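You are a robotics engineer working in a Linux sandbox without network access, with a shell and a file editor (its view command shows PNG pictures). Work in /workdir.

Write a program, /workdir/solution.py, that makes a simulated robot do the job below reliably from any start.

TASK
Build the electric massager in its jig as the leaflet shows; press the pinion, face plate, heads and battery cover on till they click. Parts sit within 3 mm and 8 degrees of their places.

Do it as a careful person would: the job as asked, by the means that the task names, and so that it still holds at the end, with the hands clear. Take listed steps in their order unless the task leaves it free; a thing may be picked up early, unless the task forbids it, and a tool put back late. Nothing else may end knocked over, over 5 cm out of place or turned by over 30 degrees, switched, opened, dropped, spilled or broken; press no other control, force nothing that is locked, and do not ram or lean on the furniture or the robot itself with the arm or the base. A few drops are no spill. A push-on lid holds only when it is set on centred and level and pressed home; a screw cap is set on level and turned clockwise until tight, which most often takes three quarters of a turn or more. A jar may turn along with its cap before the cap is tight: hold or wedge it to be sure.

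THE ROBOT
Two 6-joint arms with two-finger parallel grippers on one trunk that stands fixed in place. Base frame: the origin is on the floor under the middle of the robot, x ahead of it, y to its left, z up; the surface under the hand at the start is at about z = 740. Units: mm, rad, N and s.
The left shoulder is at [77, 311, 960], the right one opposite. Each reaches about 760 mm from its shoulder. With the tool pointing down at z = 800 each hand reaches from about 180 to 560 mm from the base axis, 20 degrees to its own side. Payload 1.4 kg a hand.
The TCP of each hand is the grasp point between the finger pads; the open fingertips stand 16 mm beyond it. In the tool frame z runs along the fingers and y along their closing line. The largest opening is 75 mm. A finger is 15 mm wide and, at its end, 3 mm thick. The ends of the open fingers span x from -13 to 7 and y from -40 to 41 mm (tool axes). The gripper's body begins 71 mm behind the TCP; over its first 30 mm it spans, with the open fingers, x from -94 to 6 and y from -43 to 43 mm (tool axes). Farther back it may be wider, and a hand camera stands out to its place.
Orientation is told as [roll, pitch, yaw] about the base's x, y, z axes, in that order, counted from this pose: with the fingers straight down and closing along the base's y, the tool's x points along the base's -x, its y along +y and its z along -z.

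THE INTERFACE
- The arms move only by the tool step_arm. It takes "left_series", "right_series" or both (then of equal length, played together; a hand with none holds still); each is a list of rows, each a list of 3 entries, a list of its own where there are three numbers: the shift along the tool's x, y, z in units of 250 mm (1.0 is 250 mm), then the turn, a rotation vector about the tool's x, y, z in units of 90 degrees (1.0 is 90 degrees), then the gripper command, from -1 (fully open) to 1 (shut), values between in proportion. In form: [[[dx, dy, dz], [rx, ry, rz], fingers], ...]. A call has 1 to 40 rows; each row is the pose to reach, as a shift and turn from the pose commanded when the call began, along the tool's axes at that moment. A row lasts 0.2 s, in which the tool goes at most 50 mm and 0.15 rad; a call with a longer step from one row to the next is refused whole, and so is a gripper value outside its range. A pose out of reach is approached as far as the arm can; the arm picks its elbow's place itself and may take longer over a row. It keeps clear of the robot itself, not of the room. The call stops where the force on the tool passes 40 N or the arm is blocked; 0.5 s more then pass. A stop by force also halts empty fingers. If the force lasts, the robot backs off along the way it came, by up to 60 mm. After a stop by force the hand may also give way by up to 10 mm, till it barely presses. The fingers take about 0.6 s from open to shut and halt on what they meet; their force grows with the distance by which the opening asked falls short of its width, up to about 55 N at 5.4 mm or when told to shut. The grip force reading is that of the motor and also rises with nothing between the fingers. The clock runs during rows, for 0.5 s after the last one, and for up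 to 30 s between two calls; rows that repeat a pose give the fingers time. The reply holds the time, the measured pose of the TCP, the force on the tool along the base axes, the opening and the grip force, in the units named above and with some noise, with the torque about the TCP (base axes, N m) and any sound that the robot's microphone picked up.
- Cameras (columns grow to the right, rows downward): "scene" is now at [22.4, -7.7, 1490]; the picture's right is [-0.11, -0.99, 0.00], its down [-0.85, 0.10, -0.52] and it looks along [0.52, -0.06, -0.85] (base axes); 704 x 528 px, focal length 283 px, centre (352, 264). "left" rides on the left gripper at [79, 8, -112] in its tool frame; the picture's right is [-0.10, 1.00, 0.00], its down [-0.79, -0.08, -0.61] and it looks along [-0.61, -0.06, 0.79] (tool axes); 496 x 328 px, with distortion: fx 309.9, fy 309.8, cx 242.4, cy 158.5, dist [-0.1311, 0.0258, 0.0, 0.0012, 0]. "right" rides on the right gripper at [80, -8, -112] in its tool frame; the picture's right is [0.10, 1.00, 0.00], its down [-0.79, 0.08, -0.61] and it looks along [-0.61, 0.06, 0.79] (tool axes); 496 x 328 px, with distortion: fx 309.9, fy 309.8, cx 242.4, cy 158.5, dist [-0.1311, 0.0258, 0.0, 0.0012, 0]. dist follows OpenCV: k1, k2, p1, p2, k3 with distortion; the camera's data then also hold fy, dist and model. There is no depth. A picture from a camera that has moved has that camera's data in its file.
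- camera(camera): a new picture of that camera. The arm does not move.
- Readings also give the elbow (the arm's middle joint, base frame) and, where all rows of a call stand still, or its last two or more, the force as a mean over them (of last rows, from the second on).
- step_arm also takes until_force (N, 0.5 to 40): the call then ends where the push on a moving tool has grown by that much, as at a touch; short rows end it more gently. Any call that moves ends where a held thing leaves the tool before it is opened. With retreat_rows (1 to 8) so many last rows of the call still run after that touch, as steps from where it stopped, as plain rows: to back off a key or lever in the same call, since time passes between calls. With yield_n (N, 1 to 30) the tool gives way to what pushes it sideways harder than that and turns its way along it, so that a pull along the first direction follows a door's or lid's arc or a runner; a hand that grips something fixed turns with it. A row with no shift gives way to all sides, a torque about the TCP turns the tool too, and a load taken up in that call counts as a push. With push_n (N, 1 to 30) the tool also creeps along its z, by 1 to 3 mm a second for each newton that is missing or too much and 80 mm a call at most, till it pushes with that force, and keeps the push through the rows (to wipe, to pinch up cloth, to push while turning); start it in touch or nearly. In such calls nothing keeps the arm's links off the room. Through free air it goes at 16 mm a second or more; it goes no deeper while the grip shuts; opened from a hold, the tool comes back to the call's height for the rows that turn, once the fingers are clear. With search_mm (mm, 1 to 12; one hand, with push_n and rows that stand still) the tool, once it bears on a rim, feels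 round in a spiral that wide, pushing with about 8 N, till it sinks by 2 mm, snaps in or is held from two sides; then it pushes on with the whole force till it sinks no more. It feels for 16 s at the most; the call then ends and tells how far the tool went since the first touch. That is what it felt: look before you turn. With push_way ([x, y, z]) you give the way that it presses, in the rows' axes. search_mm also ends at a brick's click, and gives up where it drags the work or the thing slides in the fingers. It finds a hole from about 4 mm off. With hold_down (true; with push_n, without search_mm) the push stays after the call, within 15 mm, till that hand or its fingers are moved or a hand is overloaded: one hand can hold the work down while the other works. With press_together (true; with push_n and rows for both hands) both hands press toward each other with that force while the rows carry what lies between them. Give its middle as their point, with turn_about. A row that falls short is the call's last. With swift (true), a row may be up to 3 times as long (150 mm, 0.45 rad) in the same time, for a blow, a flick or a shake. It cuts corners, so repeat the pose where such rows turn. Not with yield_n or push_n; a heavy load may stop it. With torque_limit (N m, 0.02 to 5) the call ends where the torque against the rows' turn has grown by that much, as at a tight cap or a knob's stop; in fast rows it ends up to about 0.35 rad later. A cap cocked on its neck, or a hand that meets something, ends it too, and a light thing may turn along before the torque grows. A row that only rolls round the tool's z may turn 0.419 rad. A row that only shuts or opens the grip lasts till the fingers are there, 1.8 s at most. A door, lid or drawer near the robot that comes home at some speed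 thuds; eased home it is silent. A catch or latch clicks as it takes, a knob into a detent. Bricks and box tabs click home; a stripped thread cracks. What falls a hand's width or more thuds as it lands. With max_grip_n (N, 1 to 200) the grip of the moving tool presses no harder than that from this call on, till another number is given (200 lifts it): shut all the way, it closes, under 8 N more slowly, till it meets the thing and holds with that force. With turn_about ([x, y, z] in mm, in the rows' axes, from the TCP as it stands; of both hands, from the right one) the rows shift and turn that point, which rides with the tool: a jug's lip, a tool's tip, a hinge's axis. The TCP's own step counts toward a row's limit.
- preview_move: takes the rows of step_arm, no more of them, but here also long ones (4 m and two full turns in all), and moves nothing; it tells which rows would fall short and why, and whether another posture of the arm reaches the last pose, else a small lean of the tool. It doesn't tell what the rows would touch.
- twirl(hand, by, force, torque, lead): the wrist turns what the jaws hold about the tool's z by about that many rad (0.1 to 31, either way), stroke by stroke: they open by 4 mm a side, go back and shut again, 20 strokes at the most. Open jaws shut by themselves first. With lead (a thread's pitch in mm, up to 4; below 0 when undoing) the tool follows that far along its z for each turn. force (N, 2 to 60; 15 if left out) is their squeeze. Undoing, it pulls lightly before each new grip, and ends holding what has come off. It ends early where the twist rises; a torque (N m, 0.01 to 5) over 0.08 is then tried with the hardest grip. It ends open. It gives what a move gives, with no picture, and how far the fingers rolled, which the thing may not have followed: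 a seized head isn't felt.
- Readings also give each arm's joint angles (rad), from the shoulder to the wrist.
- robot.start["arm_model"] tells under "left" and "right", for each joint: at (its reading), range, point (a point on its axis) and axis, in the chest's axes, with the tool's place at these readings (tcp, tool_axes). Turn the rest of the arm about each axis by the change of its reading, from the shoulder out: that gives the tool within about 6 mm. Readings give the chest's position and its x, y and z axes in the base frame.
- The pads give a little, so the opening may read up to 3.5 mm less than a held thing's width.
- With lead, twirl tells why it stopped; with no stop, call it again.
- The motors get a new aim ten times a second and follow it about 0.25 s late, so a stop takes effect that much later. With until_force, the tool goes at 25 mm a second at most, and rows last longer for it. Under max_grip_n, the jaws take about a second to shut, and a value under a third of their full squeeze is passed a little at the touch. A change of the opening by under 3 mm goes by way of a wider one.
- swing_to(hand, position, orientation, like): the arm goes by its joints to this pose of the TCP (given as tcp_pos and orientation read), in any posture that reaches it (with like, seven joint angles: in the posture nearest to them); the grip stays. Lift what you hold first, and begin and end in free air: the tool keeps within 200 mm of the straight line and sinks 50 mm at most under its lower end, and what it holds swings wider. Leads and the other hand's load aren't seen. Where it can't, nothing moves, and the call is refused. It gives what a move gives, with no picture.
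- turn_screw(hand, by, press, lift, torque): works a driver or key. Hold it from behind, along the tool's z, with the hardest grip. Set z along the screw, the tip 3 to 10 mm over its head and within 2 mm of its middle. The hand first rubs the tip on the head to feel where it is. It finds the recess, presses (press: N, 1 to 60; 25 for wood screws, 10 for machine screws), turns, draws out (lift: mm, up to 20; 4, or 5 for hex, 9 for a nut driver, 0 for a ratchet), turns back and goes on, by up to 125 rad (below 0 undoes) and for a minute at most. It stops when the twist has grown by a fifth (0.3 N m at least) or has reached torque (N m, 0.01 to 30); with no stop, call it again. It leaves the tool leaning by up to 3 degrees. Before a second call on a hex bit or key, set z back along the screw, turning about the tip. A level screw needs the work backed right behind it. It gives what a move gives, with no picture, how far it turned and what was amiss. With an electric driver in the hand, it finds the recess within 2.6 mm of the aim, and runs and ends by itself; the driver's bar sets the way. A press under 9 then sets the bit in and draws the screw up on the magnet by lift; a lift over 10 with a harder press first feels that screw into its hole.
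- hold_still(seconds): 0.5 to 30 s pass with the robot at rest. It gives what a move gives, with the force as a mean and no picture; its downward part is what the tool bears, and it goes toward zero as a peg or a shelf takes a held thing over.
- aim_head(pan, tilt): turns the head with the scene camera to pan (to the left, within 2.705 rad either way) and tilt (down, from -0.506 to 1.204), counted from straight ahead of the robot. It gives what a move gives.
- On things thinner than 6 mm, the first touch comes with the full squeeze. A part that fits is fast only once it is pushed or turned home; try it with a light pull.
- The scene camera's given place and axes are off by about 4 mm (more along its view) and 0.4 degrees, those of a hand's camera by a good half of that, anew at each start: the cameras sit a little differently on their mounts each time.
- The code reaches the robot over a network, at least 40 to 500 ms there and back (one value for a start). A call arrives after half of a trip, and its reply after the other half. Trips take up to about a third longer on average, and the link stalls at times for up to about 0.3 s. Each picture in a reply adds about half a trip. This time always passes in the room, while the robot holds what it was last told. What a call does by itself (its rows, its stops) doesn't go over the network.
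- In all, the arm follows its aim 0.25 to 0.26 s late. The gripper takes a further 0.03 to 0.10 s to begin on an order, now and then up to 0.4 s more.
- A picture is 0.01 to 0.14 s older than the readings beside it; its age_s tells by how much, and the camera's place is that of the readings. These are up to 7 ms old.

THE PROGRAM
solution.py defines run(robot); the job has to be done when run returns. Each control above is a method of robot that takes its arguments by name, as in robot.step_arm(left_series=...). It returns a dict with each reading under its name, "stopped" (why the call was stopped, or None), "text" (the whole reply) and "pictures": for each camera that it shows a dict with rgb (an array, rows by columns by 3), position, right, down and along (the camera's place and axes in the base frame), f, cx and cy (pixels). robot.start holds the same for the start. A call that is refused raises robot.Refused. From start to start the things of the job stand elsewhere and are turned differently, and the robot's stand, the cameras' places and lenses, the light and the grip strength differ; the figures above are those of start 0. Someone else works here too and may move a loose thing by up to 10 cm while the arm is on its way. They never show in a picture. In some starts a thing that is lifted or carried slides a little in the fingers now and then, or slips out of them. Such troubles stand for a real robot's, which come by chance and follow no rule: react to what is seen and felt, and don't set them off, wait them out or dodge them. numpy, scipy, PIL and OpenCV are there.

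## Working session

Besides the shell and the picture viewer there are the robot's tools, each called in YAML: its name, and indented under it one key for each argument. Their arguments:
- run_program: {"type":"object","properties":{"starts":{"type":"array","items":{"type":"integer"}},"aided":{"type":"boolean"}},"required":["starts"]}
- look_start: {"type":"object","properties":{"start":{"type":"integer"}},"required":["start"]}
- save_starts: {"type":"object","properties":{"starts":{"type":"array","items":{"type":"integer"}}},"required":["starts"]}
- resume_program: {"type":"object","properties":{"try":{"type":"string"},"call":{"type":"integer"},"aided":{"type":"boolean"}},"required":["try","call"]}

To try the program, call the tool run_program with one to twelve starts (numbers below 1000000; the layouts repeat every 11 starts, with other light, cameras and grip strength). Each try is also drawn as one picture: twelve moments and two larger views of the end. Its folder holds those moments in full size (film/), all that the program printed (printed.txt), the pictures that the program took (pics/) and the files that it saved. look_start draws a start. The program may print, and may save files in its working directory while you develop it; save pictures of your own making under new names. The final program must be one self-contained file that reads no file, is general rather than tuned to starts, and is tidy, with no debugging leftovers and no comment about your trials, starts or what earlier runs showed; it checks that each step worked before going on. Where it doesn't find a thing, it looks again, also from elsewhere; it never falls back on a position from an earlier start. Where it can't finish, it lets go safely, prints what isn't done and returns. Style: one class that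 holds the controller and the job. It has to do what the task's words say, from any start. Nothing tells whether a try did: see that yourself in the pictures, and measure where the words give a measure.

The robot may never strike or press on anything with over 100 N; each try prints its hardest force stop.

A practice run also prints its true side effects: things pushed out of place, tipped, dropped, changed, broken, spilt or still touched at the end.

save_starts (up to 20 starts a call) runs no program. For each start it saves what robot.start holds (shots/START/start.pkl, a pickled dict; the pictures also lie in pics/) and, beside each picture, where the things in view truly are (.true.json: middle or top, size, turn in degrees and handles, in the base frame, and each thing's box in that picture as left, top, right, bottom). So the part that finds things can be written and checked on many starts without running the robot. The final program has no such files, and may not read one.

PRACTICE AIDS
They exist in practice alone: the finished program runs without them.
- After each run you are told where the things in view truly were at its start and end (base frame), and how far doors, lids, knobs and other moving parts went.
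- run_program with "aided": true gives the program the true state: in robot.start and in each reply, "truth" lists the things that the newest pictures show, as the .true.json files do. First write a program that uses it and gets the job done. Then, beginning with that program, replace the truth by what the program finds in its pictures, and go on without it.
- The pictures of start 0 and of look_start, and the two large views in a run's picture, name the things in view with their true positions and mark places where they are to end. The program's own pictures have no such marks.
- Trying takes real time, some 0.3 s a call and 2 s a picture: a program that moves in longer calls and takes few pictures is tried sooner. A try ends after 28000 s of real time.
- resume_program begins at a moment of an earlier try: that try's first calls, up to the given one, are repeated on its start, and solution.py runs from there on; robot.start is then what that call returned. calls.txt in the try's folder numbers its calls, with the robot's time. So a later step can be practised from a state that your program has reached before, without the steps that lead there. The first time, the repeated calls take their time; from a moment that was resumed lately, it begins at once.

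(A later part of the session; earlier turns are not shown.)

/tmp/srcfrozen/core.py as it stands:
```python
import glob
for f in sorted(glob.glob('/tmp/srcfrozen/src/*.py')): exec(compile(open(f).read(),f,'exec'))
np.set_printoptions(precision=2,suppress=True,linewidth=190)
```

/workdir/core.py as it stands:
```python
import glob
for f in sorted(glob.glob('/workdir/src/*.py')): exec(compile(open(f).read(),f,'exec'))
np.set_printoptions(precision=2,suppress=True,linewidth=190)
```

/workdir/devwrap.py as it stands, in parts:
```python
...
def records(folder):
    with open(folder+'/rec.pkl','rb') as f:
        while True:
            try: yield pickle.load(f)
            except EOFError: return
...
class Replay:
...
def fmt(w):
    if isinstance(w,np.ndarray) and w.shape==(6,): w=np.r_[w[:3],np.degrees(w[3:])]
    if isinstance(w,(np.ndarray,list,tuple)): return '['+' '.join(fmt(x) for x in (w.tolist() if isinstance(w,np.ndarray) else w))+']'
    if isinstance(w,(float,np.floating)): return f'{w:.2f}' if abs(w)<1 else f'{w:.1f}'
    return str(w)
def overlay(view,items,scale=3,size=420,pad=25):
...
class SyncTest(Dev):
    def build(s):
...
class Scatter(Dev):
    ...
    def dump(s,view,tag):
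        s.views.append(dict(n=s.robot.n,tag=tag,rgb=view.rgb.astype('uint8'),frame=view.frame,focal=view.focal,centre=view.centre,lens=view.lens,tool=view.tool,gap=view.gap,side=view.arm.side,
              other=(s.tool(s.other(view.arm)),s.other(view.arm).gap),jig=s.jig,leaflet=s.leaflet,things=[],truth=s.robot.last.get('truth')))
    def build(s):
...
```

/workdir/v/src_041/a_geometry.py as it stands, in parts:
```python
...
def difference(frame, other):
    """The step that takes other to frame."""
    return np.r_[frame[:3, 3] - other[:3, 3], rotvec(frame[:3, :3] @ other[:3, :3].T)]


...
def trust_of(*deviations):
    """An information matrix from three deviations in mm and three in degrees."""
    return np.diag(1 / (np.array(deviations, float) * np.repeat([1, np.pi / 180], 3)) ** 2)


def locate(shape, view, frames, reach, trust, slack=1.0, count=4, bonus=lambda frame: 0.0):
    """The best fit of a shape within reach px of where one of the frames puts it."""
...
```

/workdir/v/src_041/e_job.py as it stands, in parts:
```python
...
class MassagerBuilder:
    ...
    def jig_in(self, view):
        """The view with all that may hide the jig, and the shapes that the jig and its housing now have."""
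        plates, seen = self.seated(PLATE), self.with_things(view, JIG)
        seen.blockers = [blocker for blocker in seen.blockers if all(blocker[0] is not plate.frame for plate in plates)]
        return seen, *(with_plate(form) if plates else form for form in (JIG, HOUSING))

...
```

```bash
cd /workdir && cat devwrap.py | head -150; sed -n 1,60p tinsp.py
```

```text
import re,core,pickle,time,os,traceback,sys
from core import *
import truth as T
KIND={'nylon gear':GEAR,'switch module':SWITCH,'battery pack':BATTERY,'small motor':MOTOR,'brass pinion':PINION,'massage head':HEAD,'battery cover':COVER,'face plate':PLATE}
class Recorder:
    def __init__(s,robot):
        s.robot=robot;s.start=robot.start;s.Refused=robot.Refused;s.f=open('rec.pkl','wb');s.n=0;pickle.dump(('start',{},robot.start),s.f)
    def __getattr__(s,name):
        def call(**kw):
            r=getattr(s.robot,name)(**kw);s.n+=1;s.last=r;pickle.dump((name,kw,r),s.f);s.f.flush();return r
        return call
def records(folder):
    with open(folder+'/rec.pkl','rb') as f:
        while True:
            try: yield pickle.load(f)
            except EOFError: return
class Done(Exception): pass
class Replay:
    def __init__(s,folder):
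        s.it=records(folder);s.start=next(s.it)[2];s.n=0;s.Refused=RuntimeError
    def __getattr__(s,name):
        def call(**kw):
            try: n,k,r=next(s.it)
            except StopIteration: raise Done('end of record')
            s.n+=1
            if n!=name or k.get('camera')!=kw.get('camera'): raise Done(f'diverged at {s.n}: {name} vs {n}')
            return r
        return call
def fmt(w):
    if isinstance(w,np.ndarray) and w.shape==(6,): w=np.r_[w[:3],np.degrees(w[3:])]
    if isinstance(w,(np.ndarray,list,tuple)): return '['+' '.join(fmt(x) for x in (w.tolist() if isinstance(w,np.ndarray) else w))+']'
    if isinstance(w,(float,np.floating)): return f'{w:.2f}' if abs(w)<1 else f'{w:.1f}'
    return str(w)
def overlay(view,items,scale=3,size=420,pad=25):
    im=cv2.resize(view.rgb.astype(np.uint8)[...,::-1],None,fx=scale,fy=scale,interpolation=cv2.INTER_CUBIC);allp=[]
    for form,frame in items:
        e,seen=visible_edges(view,form,frame)
        allp.append(project(view,carry(frame,e[:,:3])));e=e[seen]
        if not len(e): continue
        px,al,ac=edges_in_picture(view,e,frame)
        off,w=nearest_edges(edge_profiles(view,px,al,ac,e[:,9],3),1.0)
        for p,o,ww in zip(px,off,w):
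            col=(0,255,0) if abs(o)<0.6 and ww>0.3 else (0,0,255) if ww>0.3 else (255,128,0)
            cv2.circle(im,tuple(np.round(((p+.5)*scale-.5)*16).astype(int)),14,col,-1,cv2.LINE_AA,4)
    if pad is not None:
        p=allp[0];a=np.maximum((p.min(0)-pad)*scale,0).astype(int);b=np.maximum((p.max(0)+pad)*scale,a+9).astype(int)
        if a[0]<im.shape[1]-5 and a[1]<im.shape[0]-5: im=im[a[1]:b[1],a[0]:b[0]]
    if view.rgb.shape[0]==328: im=im[::-1,::-1]
    k=size/max(im.shape[:2]);return cv2.resize(im,None,fx=k,fy=k,interpolation=cv2.INTER_AREA if k<1 else cv2.INTER_CUBIC)
class Dev(MassagerBuilder):
    out='.'
    def trace(s,*words,text=False,views=None,found=None,form=None,when=True):
        if not when: return
        if words[0]=='RECOVER':
            a=words[1];words=('RECOVER',a.held.part.name,a.gap,a.held.width,s.tool(a)[:3,3])
        extra=''
        if text: extra=' | '+' / '.join(l for l in s.reply['text'].split('\n') if not re.match(r'(left|right)_[a-z_ ]+:|time_s|chest|head pan|(left|right) joints allow',l))
        with open(s.out+'/trace.txt','a') as f: print(f"{s.robot.n:3d} t{s.reply['time_s']:.0f}",*map(fmt,words),extra,file=f)
        if views:
            os.makedirs(s.out+'/ov',exist_ok=True)
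            for k,v in enumerate(views): cv2.imwrite(f'{s.out}/ov/{s.robot.n:03d}_{k}.jpg',overlay(v,[(form,found.frame)]+([(JIG,s.jig)] if form is not JIG else [])))
def go(robot,cls=Dev):
    t0=time.time();c0=time.process_time();r=Recorder(robot)
    try: cls(r).build()
    except Exception: print(traceback.format_exc()[-900:])
    print('calls',r.n,'real %.0f cpu %.0f'%(time.time()-t0,time.process_time()-c0))
class SyncTest(Dev):
    def build(s):
        for arm in s.arms:
            s.park(arm);s.trace('parked',((arm.aim-arm.angles)*1000).tolist())
            for k in range(2):
                # a false belief about the aim, as after a stop
                arm.aim=arm.aim+np.array([0.01,-0.015,0.02,0.01,0,0.02]);arm.aim_known=False;arm.parked=False
                s.travel(arm,pose(arm.base+[330,0,-100],leaning(0.2,0.4)));s.trace('there',((arm.aim-arm.angles)*1000).tolist())
                s.park(arm);s.trace('parked',((arm.aim-arm.angles)*1000).tolist())
        print(open('trace.txt').read())
class Dropper(Dev):
    """drops each of the kinds once from the top of its climb"""
    done=()
    kinds=()
    def insert(s,plan,seat):
        arm,part=plan.arm,plan.thing.part
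        if part.name not in s.done and part.name in s.kinds:
            s.done+=(part.name,)
            up=s.climb(arm,s.tool(arm));s.follow(arm,up)
            s.trace('DROP',part.name,s.tool(arm)[:3,3])
            arm.asked_gap=plan.hold.width+10
            held,arm.held=arm.held,None
            s.follow(arm,[pose([0,15,0])@up[-1]@pose(0*Z,turn(Y*0.25))],12.0)
            held.frame=s.tool(arm)@held.in_tool;s.forget(held);s.dropped.add(part.name)
            raise Setback('dropped on purpose')
        super().insert(plan,seat)
class Scatter(Dev):
    """drops every part somewhere, then records views of them (aided: with the truth)"""
    def dump(s,view,tag):
        s.views.append(dict(n=s.robot.n,tag=tag,rgb=view.rgb.astype('uint8'),frame=view.frame,focal=view.focal,centre=view.centre,lens=view.lens,tool=view.tool,gap=view.gap,side=view.arm.side,
              other=(s.tool(s.other(view.arm)),s.other(view.arm).gap),jig=s.jig,leaflet=s.leaflet,things=[],truth=s.robot.last.get('truth')))
    def build(s):
        s.views=[];rng=np.random.default_rng(int(os.getcwd().split('start')[-1]));s.prepare();drops=[]
        for thing in list(s.things):
            try:
                s.measured={};s.tried=[]
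                spots,free=s.free_spots(thing)
                far=np.min([np.linalg.norm((spots-d[1])[:,:2],axis=1) for d in drops]+[np.full(len(spots),100)],0)
                cost=np.abs(np.min([np.linalg.norm((spots-a.base)[:,:2],axis=1) for a in s.arms],0)-420)/3-np.minimum(free,60)-far+np.linalg.norm(spots-thing.frame[:3,3],axis=1)/8
                plan=s.best_move(thing,thing.frame,upright(spots[np.argmin(cost)],yaw_of(thing.frame)))
                if not plan: continue
                s.pick(plan);arm=plan.arm;goal=raised(plan.goal@plan.grasp,115)
                tilts=[nudged(goal,np.r_[0,0,0,rng.normal(0,0.45,2),0]) for _ in range(12)]
                goal=next((t for t in tilts if ease_of(arm,t)>0.2),goal)
                s.travel(arm,goal);arm.held=None;s.set_gap(arm,plan.hold.width+12)
                drops.append((thing.part.name,plan.goal[:3,3],np.degrees(tilt_of(goal@thing.in_tool))));s.trace('DROP',*drops[-1]);s.forget(thing)
            except Setback as e: s.trace('SETBACK',e);s.recover()
        seen={}
        def stock(view,*a):
            s.dump(view,'far')
            for t in s.robot.last.get('truth') or []: seen[t['name'],round(t['centre'][0]/6),round(t['centre'][1]/6)]=t
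        s.take_stock=stock;s.search(lambda:len(s.views)>=14,s.jig[:3,3]-[100,0,0],300)
        for t in seen.values():
            if t['name'] not in KIND: continue
            place=np.array([*t['centre'][:2],TABLE+8]);arm=s.nearest_arm(pose(place));heading=np.arctan2(*(place-arm.base)[1::-1])
            for lean,h,sw in ((0.7,45,rng.uniform(-0.6,0.6)),(0.4,45,rng.uniform(-0.9,0.9))):
                tool=pose(place+Z*(h+10),leaning(heading+sw,lean))
                if ease_of(arm,tool)>0 and s.hand_room(arm,tool,40,None)>8:
                    with contextlib.suppress(Setback): s.go(arm,tool,{COVER.name:68,BATTERY.name:54}.get(KIND[t['name']].name,40));s.dump(s.look(arm),t['name'])
        for arm in s.arms: s.park(arm)
        pickle.dump(s.views,open('views.pkl','wb'));pickle.dump(drops,open('drops.pkl','wb'))
class GripTest(Dev):
    """grips the pinion at many depths"""
    cur=None
    def set_gap(s,arm,gap):
        if gap==0 and s.cur is not None:
            tool=s.tool(arm);f=s.cur.frame;ahead=unit(tool[:3,2]*[1,1,0]);d=carry(tool,FINGER_APEX)-f[:3,3]
            super().set_gap(arm,gap)
            s.trace('GRIP',np.degrees(np.pi-tilt_of(tool)),d@ahead,d@np.cross(Z,ahead),d[2],f[2,3]-TABLE,arm.gap)
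        else: super().set_gap(arm,gap)
    def build(s):
        rng=np.random.default_rng(int(os.getcwd().split('start')[-1]));s.prepare()
        for k in range(22):
            try:
                if not s.search(lambda:s.loose(PINION),s.last_seen,90,PINION): break
                s.tried=[];s.cur=thing=s.loose(PINION)[0]
                PINION.grips=[grip(12,rng.uniform(3.3,7.8),aheads=(rng.uniform(0.5,6.5),),leeway=2.2)]
                plan=s.best_plan(PINION,s.jig@PINION.seats[0])
                if not plan: continue
                if is_tipped(thing.frame): s.cur=None;s.carry_out(plan);continue
                s.pick(plan);arm=plan.arm;s.lift(arm);s.trace('LIFTED',arm.gap)
                s.descend(arm,raised(thing.refuge,1));s.sink(arm,3)
                thing.frame=settled(thing.part,s.tool(arm)@thing.in_tool);s.let_go(arm,thing.width+PICK_PLAY)
            except Setback as e: s.trace('SETBACK',e);s.recover()
from devwrap import *
import glob
PARTS={p.name:p for p in LEAFLET_ORDER}
def fat(d):
    rgb=d['rgb'].astype('float32');return Record(**{**d,'rgb':rgb,'smooth':cv2.GaussianBlur(rgb,(0,0),0.7)})
if __name__=='__main__':
  for f in sorted(glob.glob(sys.argv[1])):
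    for it in pickle.load(open(f,'rb')):
        if it['kind']=='inspect' and it['part'] in('switch','battery'):
            part=PARTS[it['part']];v=fat(it['view']);seat=it['frame'];T=trust_of(2,2,3,2,2,5)
            a=locate(part.shape,v,[seat],14,T)
            b=max([locate(part.shape,v,[fr],14,T) for fr in perched(part,seat)],key=lambda x:x.match)
            print(f[5:-4].replace('start',''),it['n'],part.name[:3],fmt(difference(a.frame,seat)),fmt(a.match),'|',fmt(difference(b.frame,seat)),fmt(b.match))
```

```bash
cd /workdir && grep -n "^def " src/d_finding.py src/b_shapes.py && sed -n '/^def fit/,/^def shown_share/p' src/b_shapes.py src/d_finding.py | head -150
```

```text
src/d_finding.py:9:def likeness(colours, looks):
src/d_finding.py:20:def table_grid(low, high, cell):
src/d_finding.py:24:def rim_score(colours, radius):
src/d_finding.py:38:def marked_spots(view, looks, grid):
src/d_finding.py:57:def odd_spots(view, part, grid):
src/d_finding.py:72:def colours_on(view, part, frame, points):
src/d_finding.py:79:def badge_seen(view, part, frame):
src/d_finding.py:89:def shows_mark(view, part, frame):
src/d_finding.py:98:def on_sight_line(view, frame, height, point):
src/d_finding.py:104:def onto_table(view, part, frame):
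src/d_finding.py:109:def strangeness(view, points, spot, size):
src/d_finding.py:120:def dropped_at(view, part, spot, unexpected):
src/d_finding.py:151:def jig_in_scene(view):
src/d_finding.py:162:def leaflet_in_scene(view, jig):
src/b_shapes.py:8:def shape(edges, solids, period=0.0):
src/b_shapes.py:12:def tooth_turns(form):
src/b_shapes.py:17:def facing(edges, eye):
src/b_shapes.py:22:def teeth(count, root, tip, z, tone=0):
src/b_shapes.py:30:def rounded_edge(eye, start, end, radius, faces):
src/b_shapes.py:47:def upright_corners(eye, x, y, low, high, radius):
src/b_shapes.py:53:def wheel_shape(count, root, tip, top, open_top):
src/b_shapes.py:69:def motor_shape():
src/b_shapes.py:76:def head_shape():
src/b_shapes.py:90:def plate_shape():
src/b_shapes.py:97:def battery_shape():
src/b_shapes.py:109:def switch_shape():
src/b_shapes.py:118:def cover_shape():
src/b_shapes.py:125:def jig_shapes():
src/b_shapes.py:152:def with_plate(form):
src/b_shapes.py:173:def finger_cut(z, gap, side, cuts=FINGER_CUTS):
src/b_shapes.py:180:def hand_solids(gap):
src/b_shapes.py:187:def finger_points(gap):
src/b_shapes.py:198:def body_points(mount):
src/b_shapes.py:206:def finger_shape(gap):
src/b_shapes.py:219:def fit_fingers(views, mount):
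src/b_shapes.py:226:def leaning(yaw, lean):
src/b_shapes.py:231:def touching(point, axes):
src/b_shapes.py:236:def grasp_frame(low, yaw, lean, ahead, skew=0.0):
src/b_shapes.py:244:def squared_up(in_tool, hold):
src/b_shapes.py:254:def held_trust(tool, part, slack):
src/b_shapes.py:262:def depth_correction(height_errors, sight_line):
src/b_shapes.py:280:def mark(height, radii, red, blue, bright=30, share=0.5, rim=0.0, badge=None, pale=False, match=0.45):
src/b_shapes.py:289:def grip(width, low, yaw=None, aheads=(1.0,), leeway=1.3, risk=0.0, leans=LEANS, skews=(0.0,)):
src/b_shapes.py:298:def far_grip(width, low, yaw=None, aheads=(1.0,), skews=(0, 5)):
src/b_shapes.py:304:def falls(waist, tilts, rights_itself, spins=(0.0,), looks=None):
src/b_shapes.py:311:def part(name, form, looks, grips, far_grips, seats, fallen, entry, inside, press, clear=None, press_at=None, symmetry=0.0,
src/b_shapes.py:373:def is_tipped(frame):
src/b_shapes.py:377:def lowest(part, frame):
src/b_shapes.py:381:def is_on_table(thing):
src/b_shapes.py:385:def is_in_pocket(part):
src/b_shapes.py:389:def perched(part, seat):
src/b_shapes.py:396:def resting(part, place, heading, tilt, spin):
src/b_shapes.py:404:def settled(part, frame):
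src/b_shapes.py:413:def stances(part, frame):
src/b_shapes.py:424:def waist_grip(part, spin):
def fit_fingers(views, mount):
    """Where a camera on this mount sees the fingers, against where they should be."""
    own = [Record(**{**vars(view), "frame": mount, "blockers": [], "shape": finger_shape(view.gap)}) for view in views]
    start = pose(np.median([best_shifts(view, view.shape, np.eye(4), 13, 1)[0][1][:3, 3] for view in own], 0))
    return fit(None, own, start, np.eye(4), trust_of(1, 1, 1, 0.05, 0.05, 0.05), (4, 3, 2, 2, 1.5, 1, 1, 0.8)).frame


def leaning(yaw, lean):
    """The tool's axes when it leans from straight down towards the heading yaw."""
    return turn(Z * yaw) @ turn(Y * (np.pi - lean))


def touching(point, axes):
    """The frame of a tool with these axes whose shut fingertips touch the point."""
    return pose(point - axes @ FINGER_APEX, axes)


def grasp_frame(low, yaw, lean, ahead, skew=0.0):
    """The tool's frame in the frame of a standing part that it grips."""
    axes = leaning(yaw + skew, lean)
    position = ahead * np.array([np.cos(yaw), np.sin(yaw), 0]) - axes @ FINGER_TIP
    position[2] = low - (axes @ FINGER_APEX)[2]
    return pose(position, axes)


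def squared_up(in_tool, hold):
    """A part's frame in the tool once the pads have closed on it, and so centred and turned it."""
    across = in_tool[1, :3] * [1, 1, 0]
    if hold.flat:
        across = np.round(across)
    rotation = turn(np.cross(in_tool[:3, :3] @ unit(across), Y)) @ in_tool[:3, :3]
    middle = Z * (hold.low + 3)
    return pose(carry(in_tool, middle) * [1, 0, 1] - rotation @ middle, rotation)


def held_trust(tool, part, slack):
    """The information matrix of a held part's frame. It can slide only along the pads."""
    axes = block_diag(tool[:3, :3], tool[:3, :3])
    spread = axes @ np.linalg.inv(trust_of(1.2 * slack, 0.5, 1.2 * slack, 0.6, 0.9 * slack, 0.6)) @ axes.T
    spread[5, 5] += 0.0 if part.symmetry == np.pi else 0.01
    return np.linalg.inv(spread)


def depth_correction(height_errors, sight_line):
    """The shift of a held part that makes up for the errors in its height, as they were felt on
    landing. The camera is least sure of its distance, so they are put down mostly to that."""
    if not height_errors:
        return np.zeros(3)
    error = np.median(height_errors)
    along = np.clip(error * sight_line[2] / (sight_line[2] ** 2 + 0.12), -4, 4)
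    return along * sight_line * [1, 1, 0] + error * Z


# ---------------------------------------------------------------- the parts

TABLE = 740.0
LEANS = np.radians([10, 15, 20, 25, 30, 35, 40, 44, 47, 50])
YAWS = np.radians(np.arange(0, 360, 10))
SKEWS = (0, -10, 10, -20, 20)


def mark(height, radii, red, blue, bright=30, share=0.5, rim=0.0, badge=None, pale=False, match=0.45):
    """What gives a part away from above: a level ring between the radii, at least this share of
    which has a colour (log ratios of red and blue to green, least brightness), a round rim, and a
    badge: points on its top that are yellower than some points round them. Strong light turns a pale top white.
    The rarer the colour, the less of the outline has to match."""
    return Record(height=height, radii=radii, red=red, blue=blue, bright=bright, share=share, rim=rim, badge=badge,
                  pale=pale, match=match)


def grip(width, low, yaw=None, aheads=(1.0,), leeway=1.3, risk=0.0, leans=LEANS, skews=(0.0,)):
    """A way to hold a standing part: its width there, the fingertips' height over its foot, the
    hand's yaw (modulo half a turn; None if any), how far past its middle the fingertips may be,
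    how far off they may be, and how much it counts against this grip to seat the part with it."""
    ways = list(itertools.product(YAWS if yaw is None else (yaw, yaw + np.pi), leans, aheads, skews))
    return Record(width=width, low=low, flat=yaw is not None, leeway=leeway, risk=risk,
                  frames=np.array([grasp_frame(low, *way) for way in ways]), costs=np.abs(ways) @ [0, 0, 0.01, 0.8])


def far_grip(width, low, yaw=None, aheads=(1.0,), skews=(0, 5)):
    """A makeshift grip for fetching a part that the others don't reach. The hand leans till its
    camera is just over the table, and may come askew by so many degrees."""
    return grip(width, low, yaw, aheads, leans=np.arange(0.89 + low / 165, 0.62, -0.04), skews=np.radians(skews))


def falls(waist, tilts, rights_itself, spins=(0.0,), looks=None):
    """How a part may lie once it has fallen over: the height of its widest place, the tilts and the spins at
    which it comes to rest, the tilt from which it drops back on its foot, and its colours if they aren't
    those of its mark."""
    return Record(waist=waist, tilts=np.radians(tilts), rights_itself=np.radians(rights_itself), spins=spins, looks=looks)


def part(name, form, looks, grips, far_grips, seats, fallen, entry, inside, press, clear=None, press_at=None, symmetry=0.0,
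         bulk=None):
    """seats: its places in the jig's frame. entry: how high over a seat it meets what it goes on.
    inside: the height under which it is surely on its way in. press: the height under which it may
    be pressed, and the most force. clear: the height over which it may move sideways. press_at: where
    a fingertip can press it, if it has to click. symmetry: the turn after which it fits again.
    bulk: solids for the hand to keep clear of."""
    outline = np.vstack([form.edges(200 * unit(np.array([a, b, z])))[:, :3] for a, b in SIGNS for z in (-1, 1)])
    return Record(name=name, shape=form, mark=looks, grips=grips, far_grips=far_grips, seats=seats, fallen=fallen,
                  entry=entry, inside=inside, press=press, clear=clear or entry, press_at=press_at, symmetry=symmetry,
                  bulk=bulk or form.solids, outline=outline[ConvexHull(outline).vertices], height=outline[:, 2].max(),
                  radius=np.linalg.norm(outline[:, :2], axis=1).max())


CUP_MARK = mark(48, (0, 45), (0.04, 0.6), (0.1, 0.9), 50)
GREY = mark(0, None, (-0.06, 0.25), (-0.35, 0.15), 0)
MOTOR = part("motor", motor_shape(),
             mark(29.5, (5.5, 10), (-0.12, 0.25), (-0.35, 0.15), rim=11.5, badge=(ring(3.2, 30), ring(8, 29.5)), match=0.42),
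             [grip(24, 23)], [far_grip(24, 22)], [upright((0, 0, 16.3))], falls(18, [90], 22, looks=GREY),
             entry=20.7, inside=15, press=(22, 4))
PINION = part("pinion", wheel_shape(12, 8.8, 9.95, 11.95, True),
              mark(6, (0, 8), (0.18, 0.7), (-2.5, -0.55), rim=9.4),
              [grip(12, 7.5)], [far_grip(12, 7.5)], [upright((0, 0, 47.2))], falls(2.4, [109, 180], 48),
              entry=8.5, inside=5, press=(3, 10), press_at=(0, 0, 12))
GEAR = part("gear", wheel_shape(22, 16.15, 17.5, 25.75, False),
            mark(4.8, (0, 15), (-0.08, 0.22), (-0.35, 0.05), 90, rim=16.8),
            [grip(12, 13, leeway=2.5)], [far_grip(12, 16, aheads=(2.0,))],
            [upright((x, y, 47.2)) for x, y in PINS], falls(2.4, [116, 180], 50),
            entry=16, inside=11.5, press=(17.5, 4))
PLATE = part("face plate", plate_shape(),
             mark(7.8, (0, 44), (-0.1, 0.18), (-0.2, 0.15), 105, rim=47),
             [grip(16, 9, leeway=1.8)], [far_grip(16, 10)], [upright((0, 0, 55.6))], falls(4, [], 0),
             entry=13.2, inside=10, press=(5, 14), press_at=(0, 0, 19), symmetry=np.pi / 2)
HEAD = part("head", head_shape(),
            mark(11, (0, 11), (0.35, 1.1), (0.0, 0.45), match=0.36),
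            [grip(26, 2.5, aheads=(3.0,), leeway=1.6)], [far_grip(26, 3.5, aheads=(3.0,))],
            [upright((x, y, 65.5)) for x, y in PINS], falls(5, [103, 180], 40, (0.0, 0.3, 0.6)),
            entry=7.7, inside=5.2, press=(7.5, 18), press_at=(0, 0, 23), bulk=[cylinder(13, 0, 10), cylinder(11.5, 0, 24)])
SWITCH = part("switch", switch_shape(),
              mark(17, (0, 2.5), (0.35, 2.5), (-0.6, 0.15), share=0.35),
              [grip(16, 6.5, np.pi / 2), grip(42, 6.5, 0.0)],
              [far_grip(16, 6.5, np.pi / 2, (1.0, -12.0), SKEWS), far_grip(42, 6.5, 0.0, skews=(0,))],
              [upright((0, -89.15, 38), np.pi / 2)], falls(6, [90], 35, looks=GREY),
              entry=5, inside=2.5, press=(6.5, 4), symmetry=np.pi)
BATTERY = part("battery", battery_shape(),
               mark(14, (0, 21), (-2.5, -0.25), (0.08, 1.2), share=0.1, match=0.38,
                    badge=(rectangle(-4, 4, -12, 12, 18.15, 0),
                           np.vstack([line((-5, y, 17.6), (5, y, 17.6), Y) for y in (-17.5, 17.5)]))),
               [grip(18, 12.5, np.pi / 2, (1.0, -12.0), 2.0, risk=1.0), grip(42, 11, 0.0, leeway=2.0)],
               [far_grip(18, 12, np.pi / 2, (1.0, -12.0), SKEWS), far_grip(42, 12, 0.0, skews=(0,))],
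               [upright((0, -66.1, 38), np.pi / 2)], falls(9, [90, 180], 28, (0.0, np.pi / 2)),
               entry=5, inside=2.5, press=(6.5, 4), symmetry=np.pi)
COVER = part("battery cover", cover_shape(),
             mark(20.8, (8, 27), (0.06, 0.42), (0.03, 0.55), 80, badge=(ring(3, 22.1), ring(14, 20.8)), pale=True),
             [grip(54, 14, np.pi / 2, (1.0, -12.0, -20.0), 2.0), grip(56, 14, 0.0, (1.0, -12.0, -20.0), 2.0)],
             [far_grip(54, 14, np.pi / 2, (-14.0,), SKEWS[:3]), far_grip(56, 14, 0.0, (-14.0,), SKEWS[:3])],
             [upright((0, -77.15, 38), np.pi / 2)], falls(10.4, [90, 180], 40, (0.0, np.pi / 2)),
             entry=5, inside=3, press=(7.5, 22), clear=22, press_at=(0, 14, 20.8), symmetry=np.pi)
```

```bash
cd /workdir && sed -n '/^def edge_profiles/,/^def shown_share/p' src/a_geometry.py | grep -n "" | sed -n '/def best_shifts/,$p' | cut -d: -f2- | head -90; cat > t50.py <<'E'
from devwrap import *
import io
class R(Dev):
    out='/tmp'
    def trace(s,*a,**k): pass
    def sight_jig(s,view,reach=14,slack=1.0):
        f=super().sight_jig(view,reach,slack)
        if s.robot.n>250:
            print(s.robot.n,reach,None if f is None else (fmt(difference(f.frame,s.jig)),fmt(f.match),f.count),flush=True)
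        if s.robot.n==312:
            seen,whole,housing=s.jig_in(view)
            pickle.dump(dict(view={k:v for k,v in vars(seen).items() if k not in('arm',)},jig=s.jig),open('/tmp/v312.pkl','wb'))
            g=locate(whole,seen,[s.jig],reach,trust_of(*[4*slack]*3,*[0.7*slack]*3),slack)
            print(' whole',fmt(difference(g.frame,s.jig)),g.match,g.count)
            cv2.imwrite(f'v/j{reach}.png',np.hstack([overlay(seen,[(whole,s.jig)],size=800,pad=None),overlay(seen,[(whole,g.frame)],size=800,pad=None)]))
        return f
    def forget(s,t):
        if s.robot.n>=312: raise SystemExit
        super().forget(t)
R(Replay('runs/041_start150')).build()
E
time python3 t50.py
```

```text
def best_shifts(view, shape, frame, reach, count):
    """The frames, shifted across the view by up to reach px, at which the edges match best."""
    edges, seen = visible_edges(view, shape, frame)
    if seen.sum() < 4:
        return []
    edges = edges[seen][::max(1, seen.sum() // 250)]
    pixels, _, across = edges_in_picture(view, edges, frame)
    steps = np.arange(-round(reach), round(reach) + 1.0)
    shifts = np.stack(np.meshgrid(steps, steps), -1)
    track = pixels[:, None] + shifts.reshape(1, -1, 2)
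    slope = colours_at(view.smooth, track - 0.7 * across[:, None]) - colours_at(view.smooth, track + 0.7 * across[:, None])
    strength = (slope ** 2).mean(-1) * np.where(slope.mean(-1) * edges[:, 9:] < 0, 0.02, 1.0)
    score = np.sqrt(strength / (strength + 300.0)).mean(0).reshape(shifts.shape[:2]).astype(np.float32)
    peaks = score >= cv2.dilate(score, np.ones((3, 3)))
    order = np.argsort(-score[peaks])[:count]
    depth = (carry(frame, edges[:, :3].mean(0)) - view.frame[:3, 3]) @ view.frame[:3, 2]
    return [(float(value), pose(view.frame[:3, :2] @ (shift / view.focal * depth)) @ frame)
            for value, shift in zip(score[peaks][order], shifts[peaks][order])]


def trust_of(*deviations):
    """An information matrix from three deviations in mm and three in degrees."""
    return np.diag(1 / (np.array(deviations, float) * np.repeat([1, np.pi / 180], 3)) ** 2)


def locate(shape, view, frames, reach, trust, slack=1.0, count=4, bonus=lambda frame: 0.0):
    """The best fit of a shape within reach px of where one of the frames puts it."""
    starts = [(score + bonus(start), start) for frame in frames for score, start in best_shifts(view, shape, frame, reach, 3)]
    starts.sort(key=lambda start: -start[0])
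    best = Record(frame=frames[0], match=0.0, count=0)
    for score, start in starts[:count]:
        if score > 0.85 * starts[0][0] or best.match < 0.4:
            if slack > 1:
                start = fit(shape, [view], start, start, trust, (5, 4, 3, 3, 2.5, 2)).frame
            found = fit(shape, [view], start, start, trust)
            found.match += bonus(found.frame)
            best = max(best, found, key=lambda found: found.match)
    return best
252 14 ('[0.32 -0.31 0.81 0.25 0.42 -0.33]', '0.70', 370)
289 14 ('[-2.6 3.6 1.0 0.68 0.05 0.17]', '0.50', 179)
292 14 ('[-1.7 1.7 0.96 0.68 0.19 -0.15]', '0.57', 166)
297 14 ('[-2.3 0.80 0.41 0.59 0.28 -0.07]', '0.63', 173)
303 14 ('[-2.4 1.5 -0.02 0.58 0.28 -0.06]', '0.64', 177)
312 14 ('[-2.2 -3.4 1.4 0.71 -0.30 -0.27]', '0.21', 280)
 whole [-2.0 -4.4 1.4 0.32 -0.72 -0.11] 0.3655403785803282 426
real	0m34.410s
user	0m34.280s
sys	0m1.451s
```

View /workdir/v/j14.png

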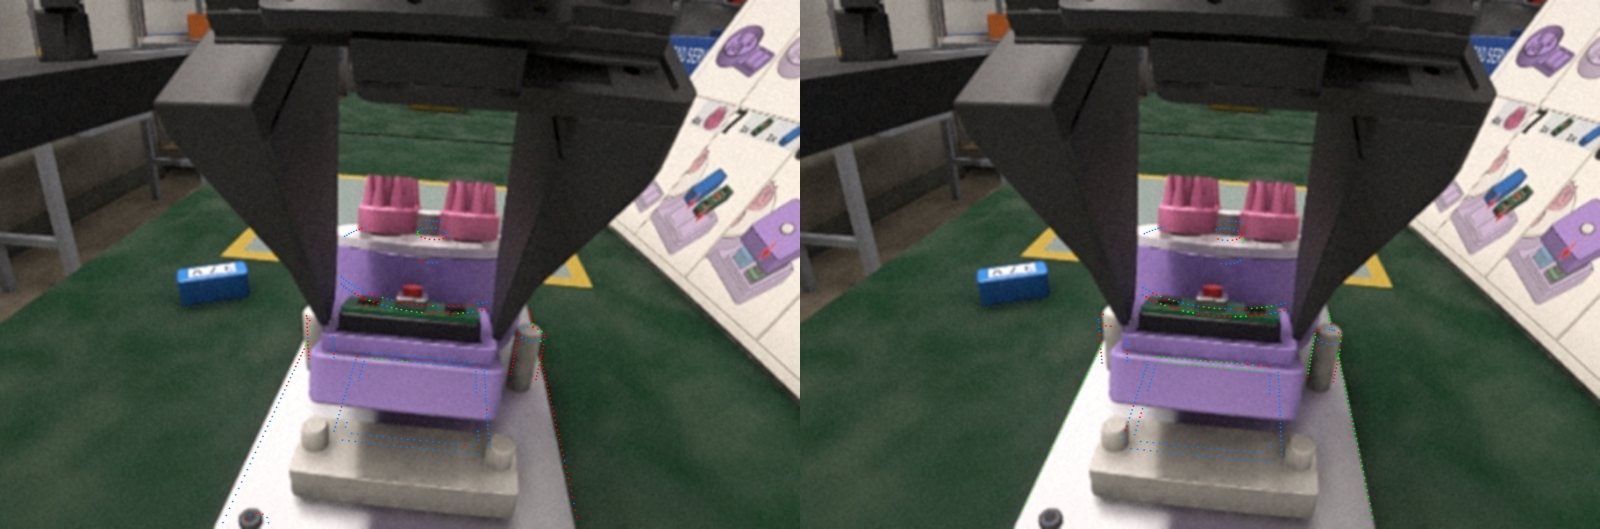

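```bash
cd /workdir && cat > t51.py <<'E'
from devwrap import *
run,a,b=sys.argv[1],int(sys.argv[2]),int(sys.argv[3])
for n,(name,kw,r) in enumerate(records(run)):
    if a<=n<=b and name!='camera':
        side='left' if 'left_series' in kw else 'right'
        rows=kw.get(side+'_series',[])
        print(n,name,side,len(rows),'ask %.1f'%((1-rows[-1][2])*37.5) if rows else '',r[side+'_tcp_pos'],np.round(np.degrees(r[side+'_orientation']),1),'F',r[side+'_contact_force'],'gap',r[side+'_finger_gap'],r[side+'_grasp_force'],r.get('heard'),r['stopped'])
E
python3 t51.py runs/041_start150 303 316; grep -n "PLAN switch" runs/041_start150/trace.txt; grep "gripped" runs/041_start150/trace.txt | tail -2; cat runs/041_start150/printed.txt | tail; sed -n 109,160p src/b_shapes.py; python3 - <<'E'
from devwrap import *
for n,(name,kw,r) in enumerate(records('runs/041_start150')):
    if n in(303,312):
        im=r['pictures'][kw['camera']]['rgb'][::-1,::-1,::-1]
        cv2.imwrite(f'/tmp/p{n}.png',cv2.resize(im[60:300,150:370],None,fx=3.5,fy=3.5,interpolation=cv2.INTER_CUBIC))
cv2.imwrite('v/m.png',np.hstack([cv2.imread('/tmp/p303.png'),cv2.imread('/tmp/p312.png')]))
E
```

```text
304 step_arm right 2 ask 0.0 [537.1, -179.1, 806.3] [  2.5 -27.9  86.5] F [2.2, -0.5, 1.1] gap 40.8 60.0 None None
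305 step_arm right 18 ask 0.0 [538.1, -180.5, 805.5] [  3.1 -27.4  86. ] F [2.1, 0.0, 5.1] gap 40.8 60.6 None None
306 step_arm right 2 ask 0.0 [538.7, -180.2, 801.0] [  2.8 -27.5  86.1] F [-0.4, 0.0, 2.8] gap 40.8 60.2 None None
307 step_arm right 3 ask 0.0 [538.5, -181.1, 800.4] [  2.8 -27.5  86.1] F [-1.2, -0.6, 6.4] gap 40.8 59.4 None None
308 step_arm right 1 ask 0.0 [538.3, -179.3, 801.5] [  2.5 -27.7  86.4] F [-1.4, 0.1, 1.0] gap 40.8 60.1 None None
309 step_arm right 2 ask 44.6 [538.1, -179.2, 800.0] [  2.2 -27.6  86.6] F [6.5, 1.0, 1.6] gap 49.2 35.3 None None
310 step_arm right 10 ask 44.6 [538.0, -178.8, 834.4] [  2.5 -28.   86.4] F [0.3, 1.3, -2.4] gap 49.2 35.5 None None
313 step_arm right 24 ask 75.0 [444.1, -221.1, 892.1] [ 2.3 -0.2  8.8] F [3.3, 1.1, -1.1] gap 74.9 0.1 None None
315 step_arm right 14 ask 75.0 [517.8, -207.8, 928.2] [  1.8 -12.5 -25.6] F [-3.8, -0.7, -1.5] gap 74.9 0.0 None None
219:259 t588 PLAN switch False right 16 [35.0 35.0] False [1.6 9.9] 2.3 [502.6 -2.0] [490.0 -380.0] [0.00 0.00] 
234:279 t631 PLAN switch True right 42 [25.0 25.0] 269 [10.3 2.0] 2.4 [494.0 -381.5] [540.8 -175.8] [0.00 0.00] 
275:330 t757 PLAN switch False right 41 [34.0 42.0] False [3.6 4.4] 2.3 [251.0 -507.8] [251.6 -512.5] [90.0 14.0] 
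285:344 t797 PLAN switch False right 41 [34.0 42.0] False [3.6 4.4] 2.0 [252.7 -506.4] [253.3 -511.1] [90.0 14.0] 
293:354 t824 PLAN switch False right 41 [38.0 38.0] False [3.5 4.5] 2.3 [217.6 -689.2] [224.1 -686.3] [90.0 14.0] 
301:365 t856 PLAN switch False right 41 [38.0 38.0] False [3.5 4.5] 2.0 [219.5 -689.8] [226.0 -686.8] [90.0 14.0] 
272 t615 gripped 14.6 60.2 
286 t648 gripped 40.8 60.3 
Not done: a switch isn't fitted; a battery isn't fitted; a battery cover isn't fitted.
calls 437 real 1749 cpu 178
def switch_shape():
    fixed = np.vstack([rectangle(-7.6, 7.6, -20.45, 20.45, 11.55, 2), rectangle(-7.35, 7.35, -20.5, 20.5, 0.2, 2),
                       ring(3, 17.75), rectangle(-4.6, 4.6, -4.6, 4.6, 14.8, 0.8, 1, 1.5)]
                      + [rectangle(-3.6, 3.6, y - 3.4, y + 3.4, 12.2, 0.5, -1, 1.5) for y in (-13.1, 13.1)])
    solids = [block(-7.6, 7.6, -20.45, 20.45, 0, 11.55), block(-4.6, 4.6, -4.6, 4.6, 0, 14.8), cylinder(3, 0, 17.75)]
    return shape(lambda eye: np.vstack([fixed, flanks(eye, 3, 15, 17.2, spacing=1), upright_corners(eye, 8, 21, 1, 9, 2.2)]),
                 solids, np.pi)


def cover_shape():
    fixed = np.vstack([rectangle(-27.15, 27.15, -28.05, 28.05, 0, 4.8), rectangle(-26.85, 26.85, -27.85, 27.85, 20.8, 4.8),
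                       rectangle(-25.3, 25.3, -25.9, 25.9, 0, 4.8, -1), ring(6.3, 22.1, spacing=1.2)])
    return shape(lambda eye: np.vstack([fixed, upright_corners(eye, 27.1, 28.1, 1, 19, 4.8)]),
                 [block(-26.85, 26.85, -24.5, 24.5, 0, 20.8), block(-23.7, 23.7, -27.7, 27.7, 0, 20.8)], np.pi)


def jig_shapes():
    """The jig's base, the housing that lies loose in it, and the two as one. Their frame is on
    the table under the cup, with the battery bay towards -y."""
    posts = [(30.7, 43.9), (-30.7, 43.9), (48.6, -22.6), (-48.6, -22.6)]
    base = np.vstack([rectangle(-62, 62, -124, 68, 7.6, 10, 0, 3)] + [ring(6, 38.9, x, y) for x, y in posts]
                     + [ring(4.3, 9.4, x, y, -1) for x in (-50.1, 50.1) for y in (56.15, -112.2)])
    housing = np.vstack(
        [ring(47, 60, tone=1), ring(44.45, 60, tone=-1), ring(12.5, 37, tone=-1),
         rectangle(-25, 25, -101.2, -53.1, 42.9, 2.5, 1), rectangle(-21.65, 21.65, -75.75, -56.45, 42.9, 1.5, -1),
         rectangle(-21.65, 21.65, -97.8, -80.5, 42.9, 1.5, -1)]
        + [ring(6, 47.2, x, y, 1) for x, y in PINS] + [ring(1.4, 63.2, x, y) for x, y in PINS])

    def base_edges(eye):
        return np.vstack([base] + [flanks(eye, 6, 14, 36, x, y, 0, 2) for x, y in posts])

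    def housing_edges(eye):
        return np.vstack([housing, flanks(eye, 47, 38, 58)] + [flanks(eye, 2, 50, 61, x, y) for x, y in PINS])

    solids = ([cylinder(47, 15, 60, bore=44.45), cylinder(47, 15, 37), cylinder(40, 7.6, 15),
               block(-27, 27, -104, -40, 22, 38), block(-25, 25, -101.2, -53.1, 30, 42.9),
               block(-40, 40, -100, -72, 7.6, 22), block(-62, 62, -124, 68, 0, 7.6)]
              + [cylinder(6, 7.6, 38.9, x, y) for x, y in posts] + [cylinder(5, 22, 31, x, -86) for x in (-33.8, 33.8)]
              + [cylinder(radius, 30, top, x, y) for x, y in PINS for radius, top in ((6, 47.2), (2, 63))])
    return (shape(base_edges, solids), shape(housing_edges, solids),
            shape(lambda eye: np.vstack([base_edges(eye), housing_edges(eye)]), solids))


def with_plate(form):
    """The housing's shape once the face plate covers its cup."""
    plate = np.vstack([ring(47, 63.4, tone=1), ring(47, 60), ring(7.05, 74.6), ring(7.9, 63.4)])
    return shape(lambda eye: np.vstack([form.edges(eye), plate, flanks(eye, 7.9, 64, 73.5)]),
                 form.solids + [cylinder(47, 59, 63.4), cylinder(7.9, 59, 74.3)])


BASE, HOUSING, JIG = jig_shapes()
```

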